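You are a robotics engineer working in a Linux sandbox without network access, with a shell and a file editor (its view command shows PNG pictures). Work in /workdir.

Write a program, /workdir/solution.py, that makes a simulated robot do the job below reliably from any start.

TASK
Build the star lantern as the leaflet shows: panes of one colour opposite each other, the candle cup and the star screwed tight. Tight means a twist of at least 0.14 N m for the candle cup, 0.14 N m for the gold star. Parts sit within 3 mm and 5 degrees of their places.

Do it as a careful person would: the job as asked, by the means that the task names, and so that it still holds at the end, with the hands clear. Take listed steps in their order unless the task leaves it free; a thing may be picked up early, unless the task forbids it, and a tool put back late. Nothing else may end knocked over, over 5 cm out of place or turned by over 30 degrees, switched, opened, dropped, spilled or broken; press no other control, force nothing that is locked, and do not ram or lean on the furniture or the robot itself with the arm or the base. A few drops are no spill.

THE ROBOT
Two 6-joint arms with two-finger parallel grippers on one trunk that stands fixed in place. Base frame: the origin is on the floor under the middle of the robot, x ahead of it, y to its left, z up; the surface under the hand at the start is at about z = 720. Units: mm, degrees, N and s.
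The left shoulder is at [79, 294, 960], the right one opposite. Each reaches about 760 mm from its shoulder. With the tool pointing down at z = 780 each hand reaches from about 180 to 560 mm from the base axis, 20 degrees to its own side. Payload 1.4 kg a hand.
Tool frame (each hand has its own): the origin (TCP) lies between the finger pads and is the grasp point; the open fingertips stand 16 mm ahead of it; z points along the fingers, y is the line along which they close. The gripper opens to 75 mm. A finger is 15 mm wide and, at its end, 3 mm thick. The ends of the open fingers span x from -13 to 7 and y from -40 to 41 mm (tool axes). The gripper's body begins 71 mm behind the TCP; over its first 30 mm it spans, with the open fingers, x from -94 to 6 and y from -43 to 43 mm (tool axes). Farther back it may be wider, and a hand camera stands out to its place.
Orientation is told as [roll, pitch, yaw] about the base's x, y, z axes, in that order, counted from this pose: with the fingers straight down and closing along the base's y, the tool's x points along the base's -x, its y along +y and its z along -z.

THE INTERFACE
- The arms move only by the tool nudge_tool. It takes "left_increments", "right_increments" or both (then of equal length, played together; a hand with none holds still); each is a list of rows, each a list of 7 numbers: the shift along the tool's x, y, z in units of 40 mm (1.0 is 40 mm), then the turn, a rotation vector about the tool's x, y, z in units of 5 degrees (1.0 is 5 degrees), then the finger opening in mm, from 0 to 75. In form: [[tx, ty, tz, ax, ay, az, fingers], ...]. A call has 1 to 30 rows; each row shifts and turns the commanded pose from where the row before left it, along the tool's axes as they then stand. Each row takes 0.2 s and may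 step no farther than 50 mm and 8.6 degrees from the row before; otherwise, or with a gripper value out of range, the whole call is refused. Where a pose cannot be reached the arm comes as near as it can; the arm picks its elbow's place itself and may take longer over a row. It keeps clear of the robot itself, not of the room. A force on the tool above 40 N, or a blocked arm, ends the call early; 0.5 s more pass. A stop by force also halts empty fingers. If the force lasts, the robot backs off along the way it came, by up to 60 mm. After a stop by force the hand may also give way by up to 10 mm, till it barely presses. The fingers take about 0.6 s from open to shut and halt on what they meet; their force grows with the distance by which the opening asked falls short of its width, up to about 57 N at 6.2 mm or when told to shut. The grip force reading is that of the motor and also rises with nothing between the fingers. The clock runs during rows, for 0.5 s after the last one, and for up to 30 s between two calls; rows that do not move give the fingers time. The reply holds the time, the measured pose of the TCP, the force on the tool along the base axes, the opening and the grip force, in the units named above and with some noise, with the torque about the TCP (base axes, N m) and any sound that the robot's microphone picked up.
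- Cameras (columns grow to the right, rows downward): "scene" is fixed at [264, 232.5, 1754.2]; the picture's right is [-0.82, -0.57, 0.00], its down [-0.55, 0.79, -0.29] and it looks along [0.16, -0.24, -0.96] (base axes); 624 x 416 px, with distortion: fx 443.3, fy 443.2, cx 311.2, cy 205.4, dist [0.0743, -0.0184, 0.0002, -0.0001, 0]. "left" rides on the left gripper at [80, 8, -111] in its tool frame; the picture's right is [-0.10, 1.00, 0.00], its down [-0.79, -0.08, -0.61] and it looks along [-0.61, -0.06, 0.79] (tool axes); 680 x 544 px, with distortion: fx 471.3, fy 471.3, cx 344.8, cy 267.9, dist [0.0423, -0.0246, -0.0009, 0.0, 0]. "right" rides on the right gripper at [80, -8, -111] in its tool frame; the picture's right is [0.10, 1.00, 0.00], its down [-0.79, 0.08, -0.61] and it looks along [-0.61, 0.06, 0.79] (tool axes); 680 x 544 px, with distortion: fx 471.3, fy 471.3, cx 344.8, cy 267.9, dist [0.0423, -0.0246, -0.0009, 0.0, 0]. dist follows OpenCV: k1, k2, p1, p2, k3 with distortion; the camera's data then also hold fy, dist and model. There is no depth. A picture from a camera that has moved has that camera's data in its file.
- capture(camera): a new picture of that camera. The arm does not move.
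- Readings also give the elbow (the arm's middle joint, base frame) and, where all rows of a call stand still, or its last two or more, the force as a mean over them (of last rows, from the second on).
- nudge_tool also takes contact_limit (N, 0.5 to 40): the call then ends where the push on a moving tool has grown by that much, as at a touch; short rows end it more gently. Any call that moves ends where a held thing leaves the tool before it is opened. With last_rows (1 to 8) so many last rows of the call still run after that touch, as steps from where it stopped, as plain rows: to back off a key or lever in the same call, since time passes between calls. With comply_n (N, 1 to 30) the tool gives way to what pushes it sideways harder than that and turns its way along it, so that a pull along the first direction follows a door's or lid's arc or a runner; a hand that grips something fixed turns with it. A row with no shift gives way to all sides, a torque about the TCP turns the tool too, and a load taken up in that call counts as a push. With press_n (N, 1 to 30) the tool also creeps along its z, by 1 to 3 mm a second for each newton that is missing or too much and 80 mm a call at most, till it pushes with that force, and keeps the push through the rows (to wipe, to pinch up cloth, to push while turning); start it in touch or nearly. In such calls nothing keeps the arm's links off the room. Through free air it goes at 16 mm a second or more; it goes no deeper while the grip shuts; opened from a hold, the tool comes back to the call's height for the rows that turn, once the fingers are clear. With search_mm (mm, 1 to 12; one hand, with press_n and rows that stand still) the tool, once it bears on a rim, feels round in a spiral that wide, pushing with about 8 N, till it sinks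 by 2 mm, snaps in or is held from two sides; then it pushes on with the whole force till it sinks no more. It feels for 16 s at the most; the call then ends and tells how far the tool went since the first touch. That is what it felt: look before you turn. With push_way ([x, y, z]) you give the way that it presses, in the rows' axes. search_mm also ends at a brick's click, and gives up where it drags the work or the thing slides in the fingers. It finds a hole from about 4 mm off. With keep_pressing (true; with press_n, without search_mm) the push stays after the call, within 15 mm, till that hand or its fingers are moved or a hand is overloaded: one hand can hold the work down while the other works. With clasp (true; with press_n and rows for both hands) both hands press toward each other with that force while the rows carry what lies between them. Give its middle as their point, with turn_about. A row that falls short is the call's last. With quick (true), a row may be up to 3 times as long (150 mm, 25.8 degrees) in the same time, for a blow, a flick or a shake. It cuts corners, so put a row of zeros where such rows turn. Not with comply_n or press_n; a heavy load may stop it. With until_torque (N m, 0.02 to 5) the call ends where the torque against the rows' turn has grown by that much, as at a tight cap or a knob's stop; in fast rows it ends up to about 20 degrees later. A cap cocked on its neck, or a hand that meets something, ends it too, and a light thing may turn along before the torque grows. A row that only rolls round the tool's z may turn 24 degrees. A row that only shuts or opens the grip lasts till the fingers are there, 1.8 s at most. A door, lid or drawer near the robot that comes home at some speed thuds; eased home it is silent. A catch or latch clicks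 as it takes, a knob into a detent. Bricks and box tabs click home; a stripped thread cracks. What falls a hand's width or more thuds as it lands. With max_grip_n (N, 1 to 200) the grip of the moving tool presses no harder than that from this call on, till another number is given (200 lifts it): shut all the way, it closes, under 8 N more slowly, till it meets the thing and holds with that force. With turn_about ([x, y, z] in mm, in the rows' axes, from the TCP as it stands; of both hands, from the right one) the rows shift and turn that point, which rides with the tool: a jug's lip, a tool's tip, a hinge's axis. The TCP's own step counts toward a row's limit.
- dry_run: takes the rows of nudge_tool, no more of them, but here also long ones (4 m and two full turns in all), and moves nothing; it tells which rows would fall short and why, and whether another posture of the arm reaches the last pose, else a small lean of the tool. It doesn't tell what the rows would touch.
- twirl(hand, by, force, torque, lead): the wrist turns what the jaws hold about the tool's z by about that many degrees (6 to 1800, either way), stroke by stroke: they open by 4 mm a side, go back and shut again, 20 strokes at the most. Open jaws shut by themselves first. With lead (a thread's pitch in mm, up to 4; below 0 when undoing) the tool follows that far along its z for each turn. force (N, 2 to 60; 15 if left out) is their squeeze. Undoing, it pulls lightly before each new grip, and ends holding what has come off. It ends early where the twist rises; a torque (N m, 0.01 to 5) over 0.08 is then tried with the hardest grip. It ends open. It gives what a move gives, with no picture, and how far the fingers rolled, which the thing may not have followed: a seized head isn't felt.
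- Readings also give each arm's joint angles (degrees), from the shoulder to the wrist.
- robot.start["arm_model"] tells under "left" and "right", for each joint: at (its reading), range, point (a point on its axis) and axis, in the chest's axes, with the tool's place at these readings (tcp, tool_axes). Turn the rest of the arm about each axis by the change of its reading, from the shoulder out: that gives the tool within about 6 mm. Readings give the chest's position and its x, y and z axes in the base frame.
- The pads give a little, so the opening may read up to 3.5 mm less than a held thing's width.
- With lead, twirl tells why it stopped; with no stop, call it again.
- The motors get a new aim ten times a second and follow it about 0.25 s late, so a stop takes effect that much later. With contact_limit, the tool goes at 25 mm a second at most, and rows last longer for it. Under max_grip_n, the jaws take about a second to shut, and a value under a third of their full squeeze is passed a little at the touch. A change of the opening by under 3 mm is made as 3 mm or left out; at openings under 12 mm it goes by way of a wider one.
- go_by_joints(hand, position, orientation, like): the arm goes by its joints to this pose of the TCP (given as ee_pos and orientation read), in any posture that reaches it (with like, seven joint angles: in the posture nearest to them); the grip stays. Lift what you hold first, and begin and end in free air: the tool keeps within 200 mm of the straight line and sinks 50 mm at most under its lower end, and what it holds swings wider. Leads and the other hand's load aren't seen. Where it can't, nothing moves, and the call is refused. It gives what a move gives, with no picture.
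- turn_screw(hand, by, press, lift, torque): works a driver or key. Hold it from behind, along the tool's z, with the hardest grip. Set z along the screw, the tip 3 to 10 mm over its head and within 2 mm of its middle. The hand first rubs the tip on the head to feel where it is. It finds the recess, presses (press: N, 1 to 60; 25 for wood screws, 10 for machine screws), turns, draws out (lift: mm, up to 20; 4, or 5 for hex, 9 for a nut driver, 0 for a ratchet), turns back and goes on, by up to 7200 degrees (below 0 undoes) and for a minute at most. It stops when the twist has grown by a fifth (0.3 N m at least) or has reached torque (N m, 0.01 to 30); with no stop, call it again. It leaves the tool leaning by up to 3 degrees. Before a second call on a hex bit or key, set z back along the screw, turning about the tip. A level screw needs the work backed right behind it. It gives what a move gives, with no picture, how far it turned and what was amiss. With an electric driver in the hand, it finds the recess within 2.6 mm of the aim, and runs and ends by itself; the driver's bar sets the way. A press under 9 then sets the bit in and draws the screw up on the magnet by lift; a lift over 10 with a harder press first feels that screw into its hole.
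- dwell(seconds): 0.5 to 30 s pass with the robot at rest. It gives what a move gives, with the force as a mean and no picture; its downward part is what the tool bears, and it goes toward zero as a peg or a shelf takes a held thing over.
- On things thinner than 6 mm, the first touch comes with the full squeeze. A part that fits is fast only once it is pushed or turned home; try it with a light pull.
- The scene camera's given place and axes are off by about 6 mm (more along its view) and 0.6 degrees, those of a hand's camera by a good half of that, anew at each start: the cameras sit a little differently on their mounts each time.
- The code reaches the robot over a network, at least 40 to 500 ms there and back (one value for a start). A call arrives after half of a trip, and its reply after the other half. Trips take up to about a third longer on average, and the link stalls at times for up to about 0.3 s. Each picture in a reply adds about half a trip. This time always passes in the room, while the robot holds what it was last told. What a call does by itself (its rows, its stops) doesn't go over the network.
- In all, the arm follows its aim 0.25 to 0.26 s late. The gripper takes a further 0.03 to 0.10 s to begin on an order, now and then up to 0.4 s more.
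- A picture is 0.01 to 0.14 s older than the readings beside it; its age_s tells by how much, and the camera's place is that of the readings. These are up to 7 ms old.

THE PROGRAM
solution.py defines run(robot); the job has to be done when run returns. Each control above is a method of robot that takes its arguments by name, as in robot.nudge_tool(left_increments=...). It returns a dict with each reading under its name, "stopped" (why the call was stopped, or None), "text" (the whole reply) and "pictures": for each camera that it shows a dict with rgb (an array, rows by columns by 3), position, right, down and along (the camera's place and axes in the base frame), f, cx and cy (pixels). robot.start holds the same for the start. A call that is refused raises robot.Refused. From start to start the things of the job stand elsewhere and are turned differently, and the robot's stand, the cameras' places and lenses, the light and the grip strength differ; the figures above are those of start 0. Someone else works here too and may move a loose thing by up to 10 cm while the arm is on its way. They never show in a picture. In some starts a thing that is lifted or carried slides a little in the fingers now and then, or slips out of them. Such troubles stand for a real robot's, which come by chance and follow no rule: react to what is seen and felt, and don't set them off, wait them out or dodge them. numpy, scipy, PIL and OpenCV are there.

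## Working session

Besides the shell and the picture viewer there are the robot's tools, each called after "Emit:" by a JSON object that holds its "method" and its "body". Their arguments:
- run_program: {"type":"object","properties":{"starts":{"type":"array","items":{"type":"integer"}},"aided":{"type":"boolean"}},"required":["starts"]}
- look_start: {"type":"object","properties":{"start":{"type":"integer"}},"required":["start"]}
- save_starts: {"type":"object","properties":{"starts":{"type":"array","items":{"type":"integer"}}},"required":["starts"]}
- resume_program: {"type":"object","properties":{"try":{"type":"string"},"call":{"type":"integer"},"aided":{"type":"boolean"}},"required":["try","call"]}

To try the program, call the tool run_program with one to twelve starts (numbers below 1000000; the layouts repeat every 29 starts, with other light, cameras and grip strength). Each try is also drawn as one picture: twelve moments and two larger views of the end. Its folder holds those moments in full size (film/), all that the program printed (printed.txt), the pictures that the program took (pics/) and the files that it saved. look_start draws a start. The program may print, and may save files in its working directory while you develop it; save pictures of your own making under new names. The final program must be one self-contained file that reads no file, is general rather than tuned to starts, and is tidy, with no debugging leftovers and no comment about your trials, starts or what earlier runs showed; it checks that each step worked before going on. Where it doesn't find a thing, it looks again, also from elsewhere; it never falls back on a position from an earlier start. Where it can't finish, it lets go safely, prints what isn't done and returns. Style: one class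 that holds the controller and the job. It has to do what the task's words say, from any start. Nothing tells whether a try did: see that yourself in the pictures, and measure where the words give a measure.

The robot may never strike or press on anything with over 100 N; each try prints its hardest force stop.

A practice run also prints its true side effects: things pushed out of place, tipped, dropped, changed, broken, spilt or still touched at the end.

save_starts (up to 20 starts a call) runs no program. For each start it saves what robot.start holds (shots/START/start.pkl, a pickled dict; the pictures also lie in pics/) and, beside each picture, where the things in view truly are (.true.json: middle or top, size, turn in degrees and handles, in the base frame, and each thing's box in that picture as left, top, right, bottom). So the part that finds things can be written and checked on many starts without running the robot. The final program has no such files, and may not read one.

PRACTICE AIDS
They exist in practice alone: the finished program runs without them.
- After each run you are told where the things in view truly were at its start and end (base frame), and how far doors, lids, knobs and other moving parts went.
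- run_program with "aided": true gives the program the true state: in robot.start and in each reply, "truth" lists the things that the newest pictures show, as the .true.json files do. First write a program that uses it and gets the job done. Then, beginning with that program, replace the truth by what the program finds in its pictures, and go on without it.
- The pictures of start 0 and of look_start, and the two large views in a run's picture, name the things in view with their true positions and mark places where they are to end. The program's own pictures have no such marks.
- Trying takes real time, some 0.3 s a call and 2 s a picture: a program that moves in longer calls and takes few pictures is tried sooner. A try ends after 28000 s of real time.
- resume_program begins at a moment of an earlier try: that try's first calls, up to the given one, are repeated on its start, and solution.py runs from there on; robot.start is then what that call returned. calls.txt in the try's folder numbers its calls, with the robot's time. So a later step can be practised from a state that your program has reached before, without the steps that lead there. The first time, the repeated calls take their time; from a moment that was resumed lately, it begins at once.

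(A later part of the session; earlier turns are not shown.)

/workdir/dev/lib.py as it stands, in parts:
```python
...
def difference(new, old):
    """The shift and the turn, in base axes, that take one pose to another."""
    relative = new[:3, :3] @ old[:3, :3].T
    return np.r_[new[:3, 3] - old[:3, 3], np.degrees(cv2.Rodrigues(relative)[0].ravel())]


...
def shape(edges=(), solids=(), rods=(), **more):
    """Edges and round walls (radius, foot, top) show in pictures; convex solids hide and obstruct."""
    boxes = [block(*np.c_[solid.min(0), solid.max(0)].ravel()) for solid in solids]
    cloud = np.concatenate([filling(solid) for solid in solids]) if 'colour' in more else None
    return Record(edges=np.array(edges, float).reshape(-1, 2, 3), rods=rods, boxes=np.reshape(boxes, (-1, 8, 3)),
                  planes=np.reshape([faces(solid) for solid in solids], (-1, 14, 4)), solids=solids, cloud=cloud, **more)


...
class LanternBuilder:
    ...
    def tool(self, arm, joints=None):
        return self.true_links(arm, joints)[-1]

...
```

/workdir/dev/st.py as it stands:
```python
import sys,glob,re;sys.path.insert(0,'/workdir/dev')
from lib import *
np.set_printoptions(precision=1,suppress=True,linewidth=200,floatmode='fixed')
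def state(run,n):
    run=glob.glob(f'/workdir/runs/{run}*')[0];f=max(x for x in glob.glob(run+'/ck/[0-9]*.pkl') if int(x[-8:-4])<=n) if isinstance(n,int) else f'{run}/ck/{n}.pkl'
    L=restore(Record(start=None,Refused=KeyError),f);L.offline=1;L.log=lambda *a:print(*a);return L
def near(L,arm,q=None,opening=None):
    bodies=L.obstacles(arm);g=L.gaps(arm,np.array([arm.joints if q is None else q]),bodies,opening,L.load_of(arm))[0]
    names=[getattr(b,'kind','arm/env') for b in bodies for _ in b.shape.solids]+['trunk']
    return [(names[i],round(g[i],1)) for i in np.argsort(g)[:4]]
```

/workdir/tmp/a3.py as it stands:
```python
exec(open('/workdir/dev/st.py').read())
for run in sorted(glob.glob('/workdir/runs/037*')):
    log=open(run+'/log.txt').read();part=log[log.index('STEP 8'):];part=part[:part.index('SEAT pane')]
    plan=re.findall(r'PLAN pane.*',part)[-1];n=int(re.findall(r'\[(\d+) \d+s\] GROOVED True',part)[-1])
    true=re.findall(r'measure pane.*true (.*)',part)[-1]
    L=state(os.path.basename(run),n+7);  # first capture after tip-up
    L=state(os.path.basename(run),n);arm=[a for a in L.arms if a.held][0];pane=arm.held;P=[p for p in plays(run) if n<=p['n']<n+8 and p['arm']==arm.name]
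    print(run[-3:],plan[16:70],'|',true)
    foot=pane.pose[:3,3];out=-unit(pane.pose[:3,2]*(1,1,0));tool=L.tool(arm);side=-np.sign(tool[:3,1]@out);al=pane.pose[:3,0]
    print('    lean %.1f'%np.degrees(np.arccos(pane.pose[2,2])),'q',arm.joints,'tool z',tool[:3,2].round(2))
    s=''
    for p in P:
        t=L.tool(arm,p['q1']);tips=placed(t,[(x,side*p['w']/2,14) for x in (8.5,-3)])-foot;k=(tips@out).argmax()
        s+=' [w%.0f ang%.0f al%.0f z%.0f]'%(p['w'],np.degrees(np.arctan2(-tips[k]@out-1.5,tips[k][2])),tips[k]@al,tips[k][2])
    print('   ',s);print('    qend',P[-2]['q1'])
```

```bash
cd /workdir; for r in 141 121; do echo == $r; awk '/STEP 8/{f=1} f' runs/038_start$r/log.txt | awk '/REPORT/{n++} n<1' | grep -v "trim\|   look" | tail -62 | cut -c1-200; done
```

```text
== 141
[741 1649s]   line 19 [ 0.69  2.08 17.32  0.2  -1.43  0.29]
[745 1654s] look left sure 0.71 293 chg [-0.02 -0.07  0.59 -0.01  0.05 -0.03] cpu 0.3
[745 1654s]   measure pane 0.71 172 chg [-0.14 -1.02 -0.41 -0.09 -0.   -0.06] vague 2.56 true [-0.7 -0.9 -1.2] t38 y90.0
[745 1654s]    obs [ 1.99 -0.53 17.79  0.13 -1.51  0.07] base [-0.64  0.44  0.01] [-0.09  0.37 -1.15] [-0.14  0.31 -1.16] sc [(0.0, 0), (0.8, 101), (0.63, 136)]
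[745 1654s]   line 19 [ 1.81 -0.5  17.76  0.13 -1.51  0.04]
[748 1667s]   watch left True [-38.73 191.47 185.66] head cpu 0.6
[749 1667s] look left sure 0.63 745 chg [-2.12 -2.16 -3.   -0.15  0.31  0.14] cpu 0.4
[749 1667s]   measure pane 0.83 175 chg [-0.89 -0.08 -0.06  0.19  0.01  0.02] vague 0.85 true [ 0.   0.3 -0.9] t38 y90.0
[749 1667s]    obs [ 1.15 -0.47 18.56  0.34 -1.58  0.07] base [-0.45  0.38 -0.15] [ 0.07  0.25 -0.28] [-0.13  0.17 -1.49] sc [(0.77, 73), (0.65, 99), (0.77, 142)]
[749 1667s]   line 19 [ 1.39 -0.   18.61  0.34 -1.59  0.06]
[750 1671s]   off SWUNG1 [-0.35 -0.61  5.62  0.   -0.56  0.05] F [-5.3 -1.3  0.8] aim-q [ 0.    2.03 -0.25  0.1  -0.01  0.02] w 1.9
[751 1671s] look left sure 0.68 731 chg [-1.42 -1.57 -0.17  0.06 -0.3  -0.02] cpu 0.6
[751 1671s]   measure pane 0.85 165 chg [-0.14 -0.3   0.1   0.14 -0.14  0.13] vague 0.99 true [0.2 0.1 0.1] t37 y90.0
[751 1671s]    obs [-0.53 -0.85  5.96  0.16 -0.7   0.19] base [-0.41  0.42 -0.2 ] [-0.11  0.15 -0.09] [-0.12  0.13 -1.43] sc [(0.76, 74), (0.65, 86), (0.77, 142)]
[751 1671s]   line 5.62 [-0.42 -1.08  5.99  0.16 -0.71  0.28]
[761 1684s] look left sure 0.6 728 chg [ 0.08 -0.33  0.09 -0.04 -0.1  -0.09] cpu 0.5
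[761 1684s]   measure pane 0.84 156 chg [ 0.22  0.23 -0.6   0.13 -0.1   0.05] vague 1.09 true [ 0.1  0.2 -1.2] t36 y90.0
[761 1684s]    obs [ 0.23 -0.34 -1.    0.08 -0.3   0.19] base [-0.32  0.34 -0.22] [-0.   -0.13 -0.41] [-0.05 -0.34 -0.81] sc [(0.75, 71), (0.67, 77), (0.72, 142)]
[761 1684s]   line 5.62 [ 1.04 -0.02 -1.    0.07 -0.31  0.02]
[765 1689s] look left sure 0.61 738 chg [-1.05 -1.02 -0.25  0.03 -0.2  -0.01] cpu 0.4
[765 1689s]   measure pane 0.84 165 chg [-0.23  0.03 -0.51  0.13 -0.05 -0.  ] vague 1.07 true [ 0.   0.1 -0.7] t36 y90.0
[765 1689s]    obs [ 0.16  0.23  6.57  0.51 -0.3  -0.31] base [-0.38  0.32 -0.22] [-0.02  0.17 -0.29] [-0.04  0.07 -0.83] sc [(0.77, 74), (0.62, 88), (0.78, 142)]
[765 1689s]   line 5.62 [-0.71  0.24  6.58  0.5  -0.31 -0.22]
[769 1694s] look left sure 0.7 739 chg [-1.09 -0.62 -0.14  0.02 -0.16 -0.01] cpu 0.4
[769 1694s]   measure pane 0.86 166 chg [-0.15 -0.   -0.33  0.13 -0.1   0.03] vague 0.99 true [ 0.   0.2 -0.7] t37 y90.0
[769 1694s]    obs [ 0.82  0.17  7.93  0.33 -0.93  0.04] base [-0.39  0.33 -0.24] [ 0.06  0.17 -0.32] [-0.05  0.07 -0.83] sc [(0.78, 74), (0.66, 87), (0.77, 142)]
[769 1694s]   line 5.62 [ 0.81  0.26  7.93  0.33 -0.94  0.03]
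[770 1698s]   off SWUNG1 [ 0.17 -0.01 -3.04  0.07 -0.19  0.03] F [-5.4 -1.2  0.9] aim-q [ 0.    2.32 -0.    0.15 -0.   -0.01] w 1.9
[771 1698s] look left sure 0.63 728 chg [-0.03 -0.01  0.27 -0.02 -0.05 -0.06] cpu 0.4
[771 1698s]   measure pane 0.83 154 chg [ 0.64 -0.58  0.22  0.02 -0.18  0.06] vague 1.89 true [-0.4  0.8  0.5] t36 y90.0
[771 1698s]    obs [ 0.79 -0.54 -2.65  0.1  -0.37  0.09] base [-0.39  0.37 -0.23] [ 0.   -0.16 -0.38] [-0.07 -0.26 -0.38] sc [(0.78, 72), (0.63, 76), (0.69, 142)]
[771 1698s]   off IN True [ 0.79 -0.54 -2.65  0.1  -0.37  0.09] F [-5.4 -1.2  0.9] aim-q [ 0.    2.32 -0.    0.15 -0.   -0.01] w 1.9
[774 1710s]   watch left True [-310.92   99.56   46.46] head cpu 1.1
[775 1710s] look left sure 0.67 1074 chg [ 0.64  0.85  2.56 -0.01 -0.17 -0.45] cpu 0.7
[775 1710s]   measure pane 0.71 134 chg [ 0.76  0.42  0.84 -0.32 -0.11 -0.35] vague 2.63 true [-1.3 -0.3 -0.1] t37 y90.0
[775 1710s]    obs [ 2.58  0.05 -2.01 -0.3  -0.31 -0.13] base [-0.16 -0.04 -0.44] [-0.29  0.21 -0.87] [-0.19 -0.12  0.19] sc [(0.63, 126), (0.82, 236), (0.85, 177)]
[775 1710s]   measure post 0.81 236 chg [ 0.07  0.   -0.1  -0.39  0.07 -0.23] vague 0.43 true [-0.4 -0.   0.1] t0 y-92.0
[775 1710s]   measure post 0.85 176 chg [-0.01  0.16 -0.22 -0.11 -0.09  0.04] vague 0.38 true [-0.9  0.2  0.1] t180 y90.0
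[775 1710s] GROOVED True [0.67, 0.85]
[784 1732s] look left fair 0.49 1074 chg [-0.29  0.36  0.63 -0.18 -0.03  0.04] cpu 0.8
[784 1732s] SLID 0.32 True
[785 1732s] look left sure 0.52 1014 chg [-0.19  0.36  0.78 -0.17 -0.01  0.03] cpu 0.7
[786 1732s] look right UNSURE 0.34 114 chg [0. 0. 0. 0. 0. 0.] cpu 0.5
[786 1732s]   measure pane 0.5 69 chg [ 0.38 -0.1   0.69  0.23  0.43 -3.89] vague 7.74 true [ 1.6 -1.1  2.7] t6 y88.0
[786 1732s]   sits False 0.5 69 [(0.24, 146), (0.26, 261)]
[789 1743s]   watch right True [-221.67 -246.68  204.3 ]  cpu 0.4
[790 1743s] look right fair 0.5 687 chg [-0.45  2.78  0.51  0.13  0.08 -0.14] cpu 0.6
[790 1743s]   measure pane 0.32 30 chg [ 0.09  0.    0.5  -0.07  0.08  1.01] vague 19.07 true [ 2.3 -1.3  2.9] t6 y88.0
[790 1743s]   sits False 0.32 30 [(0.17, 159), (0.28, 110)]
[792 1753s]   watch left True [-277.93  178.27  206.04]  cpu 1.0
[793 1753s] look left fair 0.5 750 chg [-0.63 -4.62 -1.11  0.25  0.25 -0.09] cpu 0.7
[793 1753s]   measure pane 0.27 38 chg [ 0.12 -0.    0.77 -0.02  0.15  0.21] vague 19.91 true [ 2.9 -1.3  2.6] t6 y88.0
[793 1753s]   sits False 0.27 38 [(0.28, 133), (0.15, 161)]
[795 1760s]   watch right True [-267.71  -87.04  171.02]  cpu 0.6
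[796 1760s] look right fair 0.46 742 chg [ 0.75  0.55  0.03 -0.    0.14 -0.09] cpu 0.5
[796 1760s]   measure pane 0.05 46 chg [ 0.01 -0.    0.05 -0.05  0.01  0.45] vague 36.64 true [ 3.2 -2.6  3.3] t6 y88.0
[796 1760s]   sits False 0.05 46 [(0.2, 168), (0.25, 177)]
[798 1766s]   watch left True [-169.83  326.13  131.02]  cpu 0.4
[799 1766s] look left fair 0.51 1071 chg [-1.55 -4.09  0.86  0.07  0.18 -0.1 ] cpu 0.6
[799 1766s]   measure pane 0.05 21 chg [ 0.07  0.    0.52 -0.02  0.08  0.21] vague 55.11 true [ 3.5 -2.8  2.8] t6 y88.0
[799 1766s]   sits False 0.05 21 [(0.32, 156), (0.17, 187)]
[799 1766s] SEAT pane 0.05 [-0.49 -0.36  0.6  -0.01  0.08  0.33]
== 121
[619 1348s]   line 19 [ 0.83  2.63 17.38  0.28 -1.62  0.04]
[628 1359s] look left sure 0.77 621 chg [ 0.57 -0.29  0.07  0.01  0.01 -0.03] cpu 0.5
[628 1359s]   measure pane 0.8 156 chg [-0.66 -2.69 -0.8  -0.08 -0.17 -0.23] vague 1.57 true [-0.4 -0.7 -0.2] t30 y89.0
[628 1359s]    obs [ 3.   -1.94 18.13  0.17 -1.75 -0.36] base [ 0.05  0.02 -0.77] [ 0.2  -0.08 -0.13] [ 0.3  -0.13 -0.18] sc [(0.71, 31), (0.82, 240), (0.75, 130)]
[628 1359s]   line 19 [ 2.87 -1.93 18.13  0.18 -1.75 -0.41]
[631 1372s]   watch left True [  9.   212.87  26.39] head cpu 0.9
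[632 1372s] look left sure 0.67 828 chg [-3.39 -8.76 -0.55 -0.05  0.26 -0.61] cpu 0.5
[632 1372s]   measure pane 0.89 129 chg [-0.4   0.15  0.1  -0.07  0.09  0.24] vague 0.88 true [ 0.5  0.1 -0.1] t30 y89.0
[632 1372s]    obs [ 2.98 -1.65 19.04  0.13 -1.76 -0.16] base [-0.17  0.2  -1.02] [-0.25  0.3   0.29] [ 0.27 -0.11  0.11] sc [(0.49, 11), (0.73, 55), (0.66, 80)]
[632 1372s]   line 19 [ 2.67 -2.31 18.99  0.14 -1.75 -0.5 ]
[636 1376s] look left sure 0.77 848 chg [-0.53 -0.34  0.32  0.07 -0.04  0.03] cpu 0.6
[636 1376s]   measure pane 0.87 128 chg [ 0.04  0.1   0.06 -0.06  0.1   0.22] vague 0.85 true [-0.3 -1.  -0.6] t30 y89.0
[636 1376s]    obs [ 2.68 -0.14 19.59  0.11 -1.98 -0.22] base [-0.19  0.32 -1.03] [-0.24  0.31  0.18] [ 0.26 -0.1   0.11] sc [(0.56, 11), (0.71, 55), (0.69, 80)]
[636 1376s]   line 19 [ 2.69 -0.27 19.57  0.12 -1.98 -0.2 ]
[637 1380s]   off SWUNG1 [ 0.84 -1.5   0.49 -0.32 -0.29 -0.26] F [-6.7 -1.3 -0.7] aim-q [ 0.05  1.28 -0.   -0.01 -0.01 -0.  ] w 2.0
[638 1380s] look left sure 0.77 841 chg [-0.48  0.25 -0.05  0.05  0.02  0.03] cpu 0.5
[638 1380s]   measure pane 0.87 123 chg [-0.08  0.11  0.11 -0.06 -0.    0.03] vague 1.84 true [ 0.1 -0.5  0.3] t28 y89.0
[638 1380s]    obs [ 0.68 -1.25  0.82 -0.35 -0.3  -0.22] base [-0.15  0.44 -1.03] [-0.12  0.33  0.28] [-0.14 -0.09 -0.17] sc [(0.51, 11), (0.69, 44), (0.73, 82)]
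[638 1380s]   line 4.0 [ 0.6  -1.71  0.83 -0.35 -0.3  -0.22]
[645 1388s] look left sure 0.75 834 chg [-0.07  0.55  0.33  0.01 -0.04  0.02] cpu 0.5
[645 1388s]   measure pane 0.85 130 chg [-1.03  0.96 -0.51  0.05 -0.01  0.29] vague 1.84 true [ 0.4  1.4 -0.1] t29 y90.0
[645 1388s]    obs [-0.26  0.83  4.36 -0.16 -0.71  0.21] base [ 0.1   0.33 -1.04] [-0.04  0.36  0.33] [-0.45 -0.    0.38] sc [(0.54, 11), (0.66, 46), (0.58, 88)]
[645 1388s]   line 4.0 [-0.64  0.64  4.37 -0.16 -0.71  0.27]
[655 1400s] look left sure 0.76 842 chg [ 0.35  0.68  0.09 -0.   -0.    0.01] cpu 0.5
[655 1400s]   measure pane 0.86 129 chg [-1.04  0.91 -0.4  -0.03 -0.    0.29] vague 1.84 true [-0.6  2.3  0.5] t29 y90.0
[655 1400s]    obs [ 0.68 -0.32  5.04 -0.33 -1.1   0.38] base [ 0.35  0.28 -1.08] [0.08 0.36 0.46] [-0.44  0.01  0.51] sc [(0.56, 11), (0.7, 42), (0.6, 88)]
[655 1400s]   line 4.0 [ 0.4  -0.09  4.99 -0.33 -1.1   0.41]
[656 1404s]   off SWUNG1 [-0.22 -0.06 -3.98 -0.5  -0.42  0.42] F [-3.6 -0.7  1.9] aim-q [-0.02  2.17 -0.04  0.19 -0.    0.01] w 2.0
[657 1404s] look left sure 0.71 845 chg [ 1.23  1.12  0.28  0.01  0.05 -0.05] cpu 0.6
[657 1404s]   measure pane 0.87 127 chg [ 0.32  0.72  0.52 -0.09  0.05 -0.08] vague 7.6 true [-0.9  1.2  0.5] t28 y90.0
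[657 1404s]    obs [ 0.06  0.72 -3.37 -0.59 -0.37  0.35] base [ 0.5   0.65 -1.1 ] [-0.09  0.1  -0.27] [-0.49 -0.34  0.58] sc [(0.55, 11), (0.69, 79), (0.52, 88)]
[657 1404s]   off IN True [ 0.06  0.72 -3.37 -0.59 -0.37  0.35] F [-3.6 -0.7  1.9] aim-q [-0.02  2.17 -0.04  0.19 -0.    0.01] w 2.0
[660 1418s]   watch left True [-265.48   88.97  171.51] head cpu 3.7
[661 1418s] look left sure 0.62 630 chg [ 4.2   2.75 -1.4  -0.18  0.13  0.36] cpu 0.5
[661 1418s]   measure pane 0.75 124 chg [-0.33  1.1  -0.34  0.1  -0.18 -0.01] vague 3.2 true [-0.6 -0.1 -0.3] t29 y90.0
[661 1418s]    obs [ 2.04  2.13 -3.51 -0.31 -0.66  0.1 ] base [ 0.5   0.34 -0.86] [ 0.1  -0.1   0.02] [-0.7  -0.16  0.48] sc [(0.63, 39), (0.83, 206), (0.85, 163)]
[661 1418s]   measure post 0.83 206 chg [ 0.01 -0.11 -0.03  0.12 -0.08  0.01] vague 0.37 true [ 0.3 -0.6 -0.1] t0 y-91.0
[661 1418s]   measure post 0.84 163 chg [ 0.    0.26 -0.06 -0.75 -0.17  0.2 ] vague 0.35 true [-0.1 -1.1  0.3] t1 y0.0
[661 1418s] GROOVED True [0.81, 0.84]
[670 1435s] look left fair 0.46 623 chg [ 0.31 -0.85  0.57 -0.03  0.08 -0.09] cpu 0.6
[670 1435s] SLID 0.58 True
[671 1435s] look left fair 0.46 586 chg [ 0.42 -0.71  0.54 -0.04  0.07 -0.14] cpu 0.4
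[672 1435s] look right UNSURE 0.45 115 chg [0. 0. 0. 0. 0. 0.] cpu 0.6
[672 1435s]   measure pane 0.08 57 chg [ 0.07 -0.    0.72 -0.04  0.08  0.45] vague 26.82 true [ 51.3  -3.9 -54.2] t119 y91.0
[672 1435s]   sits False 0.08 57 [(0.27, 168), (0.23, 237)]
[675 1444s]   watch right True [-188.11 -208.6   171.34]  cpu 0.7
[676 1444s] look right fair 0.52 759 chg [ 0.31  3.21 -0.72  0.12  0.21  0.22] cpu 0.5
[676 1444s]   measure pane 0.04 38 chg [ 0.02  0.    0.11 -0.04  0.02  0.58] vague 51.79 true [ 51.8  -4.  -53.7] t119 y91.0
[676 1444s]   sits False 0.04 38 [(0.17, 187), (0.23, 138)]
[678 1449s]   watch left True [-237.41  152.95  171.93]  cpu 0.3
[679 1449s] look left sure 0.54 725 chg [ 0.3  -1.66 -0.42  0.1  -0.09 -0.07] cpu 0.4
[679 1449s]   measure pane 0.52 48 chg [ 1.56 -0.02 11.5   0.2   1.61 -0.49] vague 12.7 true [ 48.7  -2.7 -65. ] t119 y91.0
[679 1449s]   sits False 0.52 48 [(0.27, 156), (0.26, 188)]
[681 1456s]   watch right True [-364.22 -117.83  235.8 ]  cpu 0.5
[682 1456s] look right sure 0.56 691 chg [ 0.2  -0.53 -0.29  0.03  0.11 -0.05] cpu 0.4
[682 1456s]   measure pane 0.14 36 chg [-0.13  0.   -0.89 -0.03 -0.14  0.28] vague 54.5 true [ 52.4  -3.6 -52.6] t119 y91.0
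[682 1456s]   sits False 0.14 36 [(0.23, 126), (0.31, 120)]
[684 1461s]   watch left True [-117.27  227.1    89.48]  cpu 0.2
[685 1461s] look left fair 0.48 1059 chg [-0.06 -3.04  0.59  0.11  0.22 -0.34] cpu 0.6
[685 1461s]   measure pane 0.18 29 chg [ 0.03 -0.    0.35  0.12  0.02 -1.01] vague 29.45 true [ 51.5  -3.2 -53.9] t119 y91.0
[685 1461s]   sits False 0.18 29 [(0.39, 211), (0.22, 206)]
[685 1461s] SEAT pane 0.18 [ 0.89 -0.78  0.37  0.12  0.04 -1.23]
```

```bash
cd /workdir; awk '/STEP 13/{f=1} f' runs/038_start123/log.txt | grep "STEP\|measure\|sits\|SEAT\|REPORT" | awk '/REPORT/{n++} n<2' | cut -c1-200; echo; awk '/STEP 12/{f=1} f' runs/038_start148/log.txt | head -24 | cut -c1-200
```

```text
[1061 2040s] STEP 13 the roof cpu 255 MB 189
[1064 2047s]   measure roof 0.75 312 chg [ 0.81  1.52  0.26 -0.11  0.15  0.08] vague 0.47 true [-0.9 -1.2 -0.6] t0 y-90.0
[1067 2054s]   measure roof 0.81 258 chg [ 0.9  -1.09  0.18 -0.05 -0.02  0.04] vague 5.63 true [-1.8 -0.1 -0.8] t0 y-90.0
[1077 2070s]   measure roof 0.73 302 chg [ 0.01 -0.01 -0.01 -0.07 -0.01 -0.09] vague 10.31 true [ 1.9 -3.6 -3.1] t0 y-91.0
[1081 2079s]   measure roof 0.77 494 chg [ 1.73 -2.13 -1.57 -0.28  0.08 -0.34] vague 1.54 true [ 1.1 -1.4 -1.1] t0 y-91.0
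[1086 2084s]   measure roof 0.79 492 chg [-0.83  0.29 -0.41 -0.04  0.08  0.15] vague 1.35 true [ 0.3 -0.6 -1. ] t1 y-91.0
[1090 2091s]   measure roof 0.76 485 chg [-0.05  0.13 -0.14  0.16  0.   -0.07] vague 1.1 true [ 0.4 -0.6 -0.8] t1 y-91.0
[1099 2100s]   measure roof 0.74 484 chg [ 0.11  0.32 -0.13  0.18  0.03 -0.02] vague 1.13 true [ 0.4 -0.5 -1.1] t1 y-90.0
[1109 2113s]   measure roof 0.81 435 chg [ 0.46 -0.23  0.63 -0.01  0.12 -0.28] vague 1.37 true [-0.1  0.  -1.1] t0 y-91.0
[1109 2113s]   sits True 0.81 435 [(0.83, 57)]
[1109 2113s] SEAT roof 0.81 [ 1.18 -0.48  0.72 -0.01  0.12 -0.51]
[1114 2130s] STEP 14 the gold star cpu 266 MB 189
[1117 2137s]   measure star 0.66 175 chg [ 0.15  0.18 -0.48  0.3   0.68  1.64] vague 5.88 true [ 0.2 -1.  -2.9] t102 y167.0
[1128 2156s]   measure star 0.65 130 chg [ 1.73 -1.42 -1.88 -0.48 -1.28 -0.31] vague 6.93 true [ 4.3 -2.   2.9] t0 y89.0
[1132 2164s]   measure star 0.59 196 chg [ 5.43 -1.35 -0.1  -0.74 -2.   -0.15] vague 2.69 true [ 0.9 -2.2  1.1] t0 y89.0
[1138 2170s]   measure star 0.58 191 chg [ 1.45  0.5   0.75 -0.15 -0.37  0.16] vague 1.47 true [ 0.9 -1.8  1.4] t2 y89.0
[1142 2176s]   measure star 0.67 144 chg [-0.19 -0.22  0.13  0.29 -0.03 -0.24] vague 1.72 true [ 1.1 -1.5  1.3] t2 y89.0
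[1146 2179s]   measure star 0.63 147 chg [-0.24 -0.3   0.3   0.17 -0.09 -0.15] vague 1.75 true [ 1.1 -2.   1.1] t3 y89.0
[1149 2182s]   measure star 0.61 144 chg [-0.25  0.25  1.66  0.37 -0.21 -0.08] vague 2.52 true [ 0.3 -1.3  1.4] t0 y89.0
[1158 2193s]   measure star 0.68 181 chg [-0.13  0.1  -0.77 -0.3  -0.57 -0.36] vague 2.68 true [ 0.2 -1.3  1.1] t0 y89.0
[1158 2193s]   sits True 0.68 181 [(0.83, 206)]
[1158 2193s] SEAT star 0.68 [ 1.54 -0.22  3.49 -0.3  -0.57 -0.62]
[1163 2210s] STEP 15 screwing the star tight cpu 277 MB 189
[1170 2227s]   measure star 0.64 249 chg [ 0.4   0.05 -0.08  0.02  0.03  0.52] vague 1.23 true [-0.2 -1.4  1.2] t0 y89.0
[1189 2268s]   measure star 0.52 180 chg [ 0.16 -0.34 -1.09  0.18 -0.62  7.24] vague 1.35 true [ 0.9 -0.9  1.2] t0 y-6.0
[1201 2299s]   measure star 0.63 201 chg [-0.42 -0.15 -0.64  0.33 -0.81 -2.83] vague 1.33 true [ 0.7 -0.6  1.9] t0 y-105.0
[1213 2329s]   measure star 0.6 196 chg [ -0.28   0.4   -0.39   0.84  -0.03 -10.12] vague 1.35 true [ 1.1 -2.8  2.3] t0 y142.0
[1231 2368s]   measure star 0.58 187 chg [-0.5  -0.43 -0.42 -0.28 -0.39 13.46] vague 1.44 true [ 0.7 -1.2  1.7] t0 y58.0
[1249 2406s]   measure star 0.61 196 chg [-0.33  0.43 -0.12  0.31 -0.12  4.13] vague 1.38 true [ 2.  -2.4  1.8] t0 y-41.0
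[1267 2445s]   measure star 0.56 186 chg [ 0.22 -0.14 -0.26 -0.74 -0.11 13.47] vague 1.45 true [-0.3 -1.4  2.1] t0 y-123.0
[1285 2483s]   measure star 0.6 195 chg [-0.14  0.25 -0.38 -0.05 -0.11  4.95] vague 1.42 true [ 0.8 -2.6  2.5] t0 y139.0
[1303 2522s]   measure star 0.62 171 chg [-0.07 -0.76 -0.49 -0.62 -0.16  0.72] vague 1.51 true [ 3.  -2.1  2. ] t0 y41.0
[1321 2560s]   measure star 0.66 186 chg [-0.07  0.4  -0.17  0.13  0.21  2.08] vague 1.57 true [ 1.9 -1.4  2.1] t0 y-58.0
[1339 2599s]   measure star 0.55 141 chg [-0.08 -0.43 -0.55 -0.25 -0.14  0.85] vague 1.61 true [ 1.1 -1.1  2.7] t0 y-156.0
[1358 2638s]   measure star 0.68 180 chg [-0.18  0.07 -0.33 -0.14  0.06  5.88] vague 1.49 true [ 1.2 -1.1  3. ] t0 y109.0
[1376 2685s] STEP 16 the last look cpu 302 MB 189
[1384 2701s]   measure roof 0.81 442 chg [-0.7   0.18  0.89 -0.05 -0.05 -0.96] vague 0.26 true [-0.4 -0.8 -0.4] t0 y-92.0
[1384 2701s]   sits True 0.81 442 [(0.85, 94)]
[1384 2701s]   measure star 0.65 254 chg [ 0.06  0.03  2.89 -0.05 -0.11 -1.1 ] vague 0.39 true [-0.4 -0.9  0.3] t0 y87.0
[1384 2701s]   sits False 0.65 254 [(0.85, 94)]
[1384 2701s] REPORT Setback: roof and star are not seen in their places
[1396 2734s]   measure roof 0.82 446 chg [-0.24  0.02  1.18 -0.03  0.01 -1.21] vague 0.22 true [-0.2 -1.  -0.5] t0 y-92.0
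[1396 2734s]   sits True 0.82 446 [(0.87, 97)]
[1396 2734s]   measure star 0.65 254 chg [ 0.06 -0.04  2.86 -0.06 -0.23 -1.17] vague 0.39 true [-0.2 -1.1  0.3] t0 y87.0
[1396 2734s]   sits False 0.65 254 [(0.87, 97)]

[924 1819s] STEP 12 the top frame cpu 255 MB 196
[926 1826s]   watch left True [-158.01  178.5   231.91]  cpu 0.8
[927 1826s] look left sure 0.73 149 chg [ 1.18 -1.23 -1.54  0.06  0.08 -0.13] cpu 0.3
[927 1826s]   measure frame 0.61 254 chg [-2.29 -2.03  0.36 -0.58 -0.76 -0.35] vague 0.66 true [-3.6  7.8  7.9] t0 y36.0
[927 1826s] REPORT Setback: no grip reaches the frame
[929 1833s] REPORT Setback: no grip reaches the frame
[929 1833s] REPORT Setback: no grip reaches the frame
[929 1833s] REPORT Setback: no grip reaches the frame
[929 1833s] REPORT Setback: no grip reaches the frame
[929 1833s] PLAN frame left 3.29 grip [-10.  50.  20.] tilt 30 berth h0 lean0 cpu 0
[933 1842s] look left UNSURE 0.44 393 chg [0. 0. 0. 0. 0. 0.] cpu 0.4
[933 1842s]   measure frame 0.14 385 chg [0.49 0.02 0.05 0.03 0.02 0.27] vague 8.01 true [-4.1  7.8  7.9] t0 y36.0
[933 1842s]   measure frame 0.14 386 chg [ 0.49 -0.16  0.28  0.2   0.08  0.28] vague 22.36 true [-4.1  8.   7.7] t0 y36.0
[933 1842s]   measure frame 0.84 450 chg [-3.12  5.01  8.63  1.89  1.66 -0.41] vague 23.03 true [-0.7  3.1 -0.7] t0 y36.0
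[938 1850s]   trim True 2 [-0.52 -0.66 -1.99 -0.05  0.13 -0.11] -> [ 0.   -0.34 -0.38 -0.9   0.02  0.29]
[941 1854s]   grasp 0.75 280 chg [-2.11  0.37 -0.82  0.22 -0.22 -0.55] w 29.4
[941 1854s] TOOK frame 29.4 56.5
[944 1861s] look left UNSURE 0.4 211 chg [0. 0. 0. 0. 0. 0.] cpu 0.4
[944 1861s]   measure frame 0.8 293 chg [ 0.39 -2.11 -4.58 -4.41 -0.26 -0.65] vague 1.06 true [-1.3  2.5 -4.1] t5 y-1.0
[947 1871s]   watch right True [-226.02 -142.55   37.07]  cpu 0.4
[948 1871s] look right fair 0.5 410 chg [ 0.6  -0.14  0.24 -0.16  0.04 -0.2 ] cpu 0.4
[949 1871s] look left UNSURE 0.38 211 chg [0. 0. 0. 0. 0. 0.] cpu 0.4
[949 1871s]   measure frame 0.76 529 chg [-0.51 -0.41 -8.1  -4.42  0.14 -0.84] vague 0.49 true [-0.9  0.8 -0.5] t5 y-2.0
[949 1871s]   line 6 [-1.55  1.27 11.65 -4.52  0.09 -0.66]
```

```bash
cd /workdir; sed -e 's/037\*/038*/' tmp/a3.py > tmp/a3b.py; cat >> tmp/a3b.py <<'E'
    print('    F',[np.round(p['F']).astype(int).tolist() for p in P])
    print('    yaw',[round(difference(L.tool(arm,p['q1']),tool)[5]) for p in P], re.findall(r'off IN True (.*?)\]',part)[-1], re.findall(r'obs (.*?)\]',part)[-1])
E
python tmp/a3b.py; python dev/sv.py 038_start141 775,784,786,790 2>&1 | tail -2; cp tmp/m.png tmp/m1.png; python dev/sv.py 038_start121 661,670,672,685 | tail -2; python -c "
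import cv2,numpy as np
a,b=cv2.imread('tmp/m1.png'),cv2.imread('tmp/m.png');print(a.shape,b.shape);cv2.imwrite('tmp/m.png',np.r_[a,b] if a.shape[1]>=a.shape[0]*1.5 else np.concatenate([a,b],1))"
```

```text
120 4.0 grip [  0.   0. 110.] tilt 60 berth h128 lean28 cp | [0.2 0.9 0.1] t0 y89.0
    lean 28.1 q [  9.6  39.9 -19.3 -64.9  55.6  73.1] tool z [ 0.2  0.9 -0.4]
     [w2 ang26 al8 z88] [w14 ang25 al8 z84] [w24 ang20 al6 z84] [w36 ang14 al4 z80] [w48 ang5 al2 z79] [w51 ang-1 al-1 z77] [w51 ang-1 al-1 z77] [w51 ang-1 al-1 z96]
    qend [  9.6  46.4 -27.9 -74.9  44.4  57.6]
    F [[-1, 1, 0], [0, 0, -1], [-2, 0, -1], [-4, 0, -2], [4, 0, 0], [6, 0, 1], [5, 1, 0], [-2, 0, -2]]
    yaw [0, -1, -4, -8, -12, -15, -15, -15] [-0.26  0.2  -4.31  0.54  0.25  0.35 [ 1.78  1.37 -2.84  0.24  0.21  0.06
121 3.59 grip [-15.   0. 110.] tilt 60 berth h128 lean28 c | [ 51.5  -3.2 -53.9] t119 y91.0
    lean 28.4 q [ 13.8  43.5 -24.6 -64.6  52.0  69.9] tool z [ 0.2  0.9 -0.5]
     [w2 ang27 al-9 z84] [w14 ang26 al-9 z81] [w24 ang21 al-7 z79] [w36 ang14 al-6 z78] [w48 ang6 al-5 z75] [w51 ang-1 al-3 z74] [w51 ang-1 al-4 z74] [w51 ang-1 al-4 z95]
    qend [ 16.2  49.2 -32.3 -75.7  33.4  50.1]
    F [[2, 0, 1], [2, 0, 0], [-4, -1, -2], [-1, -1, -1], [-4, -1, -1], [2, 0, -1], [1, 1, 0], [-7, -2, -2]]
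    yaw [0, -2, -6, -11, -17, -21, -21, -21] [ 0.06  0.72 -3.37 -0.59 -0.37  0.35 [ 2.04  2.13 -3.51 -0.31 -0.66  0.1 
123 4.0 grip [  0.   0. 110.] tilt 60 berth h128 lean28 cp | [0.3 0.8 0.6] t0 y89.0
    lean 27.8 q [ 15.3  39.7 -18.2 -73.4  51.0  62.5] tool z [ 0.2  0.9 -0.4]
     [w2 ang27 al4 z87] [w14 ang25 al4 z86] [w24 ang20 al2 z84] [w36 ang14 al0 z79] [w48 ang6 al-2 z78] [w51 ang-1 al-5 z74] [w51 ang-1 al-5 z74] [w51 ang0 al-5 z92]
    qend [ 15.0  47.5 -29.6 -78.8  39.0  49.9]
    F [[6, 1, 2], [2, 1, 1], [5, 1, 1], [3, 0, 0], [1, 0, 0], [4, 1, 0], [5, 1, 2], [-4, -1, -2]]
    yaw [0, -2, -4, -8, -12, -15, -15, -15] [ 0.56  1.61 -2.39 -0.11  0.28 -0.03 [ 1.99 -0.03 -3.37  0.13 -0.02 -0.44
125 3.52 grip [ 15.   0. 102.] tilt 55 berth h128 lean12 c | [-0.3 -1.5 -0.3] t0 y89.0
    lean 12.0 q [ 26.4  40.2 -27.7 -52.7  39.8  50.0] tool z [ 0.1  0.8 -0.6]
     [w2 ang10 al17 z89] [w14 ang11 al14 z85] [w24 ang7 al10 z83] [w36 ang5 al5 z77] [w48 ang1 al-0 z77] [w51 ang-0 al-6 z72] [w51 ang-0 al-6 z72] [w51 ang-0 al-6 z91]
    qend [ 23.2  42.6 -28.5 -57.8  35.9  44.1]
    F [[3, 2, 1], [-4, -1, -2], [6, 2, 1], [-1, 0, -2], [9, 3, 2], [-4, -1, -2], [-5, -1, -2], [2, 1, 1]]
    yaw [0, -1, -3, -5, -7, -9, -9, -9] [-0.61 -0.66 -6.62 -0.69  0.07  0.4  [-0.16 -1.19 -7.75 -0.63  0.29 -0.1 
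126 2.94 grip [-15.   0. 118.] tilt 50 berth h128 lean36 c | [ 0.2  1.1 -0. ] t0 y89.0
    lean 36.7 q [ 11.1  46.9 -30.7 -60.4  42.2  79.6] tool z [ 0.4  0.8 -0.5]
     [w2 ang35 al-10 z82] [w14 ang34 al-11 z79] [w24 ang28 al-15 z78] [w36 ang18 al-18 z78] [w48 ang10 al-21 z75] [w51 ang0 al-15 z81] [w51 ang0 al-15 z81] [w51 ang0 al-15 z99]
    qend [ 16.1  58.4 -50.5 -64.6   5.8  50.2]
    F [[-4, -1, -1], [-6, -2, -3], [5, 1, 0], [-2, 0, -1], [-5, -2, -2], [1, 0, -1], [0, 0, 0], [-6, -3, -2]]
    yaw [0, -4, -12, -22, -32, -39, -39, -40] [ 2.39 -0.07 -1.57  0.1  -0.14 -0.28 [ 5.06  0.78 -0.76  0.22 -0.46 -0.52
128 3.72 grip [-15.   0. 110.] tilt 60 berth h128 lean28 c | [-0.6 -2.2  0.9] t0 y90.0
    lean 27.9 q [ 13.9  42.6 -22.7 -66.9  51.7  68.1] tool z [ 0.2  0.9 -0.4]
     [w2 ang27 al-9 z83] [w14 ang26 al-10 z81] [w24 ang21 al-9 z79] [w36 ang12 al-5 z81] [w48 ang5 al-5 z78] [w51 ang-0 al-4 z77] [w51 ang-1 al-4 z77] [w51 ang-1 al-4 z97]
    qend [ 15.8  49.1 -32.7 -75.6  35.9  50.9]
    F [[2, 2, 1], [2, 1, 0], [-1, 0, -2], [7, 2, 2], [0, 0, -1], [8, 2, 2], [7, 1, 1], [-8, -2, -2]]
    yaw [0, -2, -5, -10, -14, -18, -18, -18] [ 0.68  0.51 -3.63 -0.37  0.24 -0.21 [ 1.22  0.42 -2.52 -0.33 -0.28 -0.47
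130 3.96 grip [  0.   0. 110.] tilt 55 berth h128 lean24 c | [ 0.5 -0.1  0.5] t0 y89.0
    lean 23.6 q [ 22.4  39.8 -22.1 -63.3  43.5  59.7] tool z [ 0.2  0.8 -0.5]
     [w2 ang23 al5 z89] [w14 ang23 al5 z86] [w24 ang16 al5 z85] [w36 ang12 al2 z80] [w48 ang4 al1 z78] [w51 ang0 al-2 z71] [w51 ang0 al-2 z71] [w51 ang-0 al-2 z93]
    qend [ 21.7  47.3 -31.9 -67.5  32.8  48.5]
    F [[1, 1, 1], [-4, -1, -2], [3, 1, 0], [0, 0, 0], [4, 2, 1], [2, 1, 0], [2, 0, -1], [-2, -1, -2]]
    yaw [0, -1, -4, -8, -12, -15, -15, -15] [-0.64 -0.43 -4.08 -0.2   0.54  0.05 [ 1.56  0.38 -4.31 -0.45 -0.01 -0.11
133 4.0 grip [  0.   0. 110.] tilt 60 berth h128 lean28 cp | [ 0.1 -0.   0.3] t0 y89.0
    lean 28.6 q [ 11.1  39.3 -18.4 -66.0  51.2  76.4] tool z [ 0.2  0.9 -0.5]
     [w2 ang27 al6 z83] [w14 ang27 al5 z79] [w24 ang20 al4 z79] [w36 ang14 al2 z76] [w48 ang5 al0 z75] [w51 ang-1 al-2 z76] [w51 ang-1 al-2 z76] [w51 ang-1 al-2 z95]
    qend [ 10.7  48.3 -33.2 -69.4  42.7  64.3]
    F [[-2, 0, -1], [-1, 0, 0], [3, 0, 0], [6, 1, 2], [7, 1, 1], [7, 1, 2], [6, 1, 1], [3, 0, 0]]
    yaw [0, -1, -4, -6, -9, -12, -12, -12] [ 0.21 -1.43 -3.84 -0.14 -0.28  0.22 [ 1.96 -0.92 -3.3  -0.33 -0.34 -0.04
141 2.67 grip [-15.   0. 118.] tilt 60 berth h128 lean36 c | [ 3.5 -2.8  2.8] t6 y88.0
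    lean 36.7 q [ 17.6  49.1 -30.3 -74.5  50.6  71.0] tool z [ 0.3  0.9 -0.4]
     [w2 ang36 al-5 z85] [w14 ang33 al-7 z85] [w24 ang29 al-11 z79] [w36 ang19 al-15 z80] [w48 ang10 al-19 z76] [w51 ang1 al-22 z75] [w51 ang1 al-23 z75] [w51 ang0 al-22 z96]
    qend [ 22.0  56.6 -42.3 -81.7  12.3  46.8]
    F [[2, 0, 1], [7, 2, 1], [-1, 0, -1], [3, 1, 0], [-4, -3, 0], [1, 1, 1], [1, 1, 1], [-8, -3, -2]]
    yaw [0, -4, -12, -21, -31, -39, -39, -39] [ 0.79 -0.54 -2.65  0.1  -0.37  0.09 [ 2.58  0.05 -2.01 -0.3  -0.31 -0.13
142 3.88 grip [  0.   0. 110.] tilt 45 berth h128 lean28 c | [0.7 0.9 0.4] t0 y90.0
    lean 28.3 q [  8.8  39.4 -25.0 -50.4  39.7  82.1] tool z [ 0.3  0.7 -0.6]
     [w2 ang27 al5 z82] [w14 ang25 al3 z80] [w24 ang19 al4 z80] [w36 ang13 al1 z78] [w48 ang5 al-1 z77] [w51 ang-2 al6 z83] [w51 ang-2 al6 z83] [w51 ang-3 al7 z103]
    qend [ 11.2  46.3 -35.5 -59.7  19.9  57.1]
    F [[0, -1, 0], [-1, -1, -1], [3, 0, 1], [-6, 0, -2], [1, 0, -1], [4, 1, 1], [4, 1, 0], [0, 0, 0]]
    yaw [0, -3, -8, -15, -21, -27, -27, -27] [ 0.29 -1.42 -3.26 -0.03 -0.05  0.17 [ 2.77 -0.82 -3.39 -0.22 -0.03  0.01
144 3.8 grip [  0.   0. 110.] tilt 45 berth h128 lean28 cp | [-0.1 -0.6  1. ] t0 y90.0
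    lean 28.5 q [  7.7  39.8 -26.0 -48.9  42.9  79.4] tool z [ 0.3  0.7 -0.6]
     [w2 ang27 al5 z85] [w14 ang23 al3 z84] [w24 ang20 al3 z81] [w36 ang13 al1 z80] [w48 ang5 al-1 z79] [w51 ang-1 al6 z82] [w51 ang-1 al6 z82] [w51 ang-1 al5 z99]
    qend [ 10.1  46.4 -35.0 -60.0  22.8  53.9]
    F [[-6, 0, -1], [-5, 1, -2], [6, 0, 1], [-1, 1, 0], [1, 0, 0], [8, 2, 2], [9, 2, 2], [9, 1, 3]]
    yaw [0, -3, -8, -15, -21, -27, -27, -27] [ 0.26 -0.69 -4.15 -0.15  0.04  0.51 [ 4.37  0.17 -3.73 -0.16 -0.11  0.39
148 .86 grip [  0.   0. 110.] tilt 60 berth h128 lean20 cp | [1.2 0.5 0.2] t0 y-90.0
    lean 20.0 q [-13.3  38.5 -20.3 -57.2 -54.8 -68.4] tool z [ 0.2 -0.9 -0.5]
     [w2 ang19 al5 z91] [w14 ang19 al5 z88] [w24 ang15 al5 z86] [w36 ang9 al1 z80] [w48 ang4 al-2 z77] [w51 ang-1 al-3 z78] [w51 ang-1 al-3 z78] [w51 ang-1 al-3 z98]
    qend [-12.1  45.6 -29.8 -62.7 -49.5 -59.0]
    F [[3, 1, 1], [2, 0, 0], [0, 0, -1], [4, 0, 1], [4, 1, 1], [-4, 1, -1], [-5, 1, -2], [-3, 1, -1]]
    yaw [0, 1, 3, 5, 7, 9, 9, 9] [-0.69 -0.41 -4.88 -0.44  0.06 -0.49 [ 0.4   0.13 -5.05  0.21 -0.   -0.1 
(1088, 1362, 3) (1088, 1362, 3)
```

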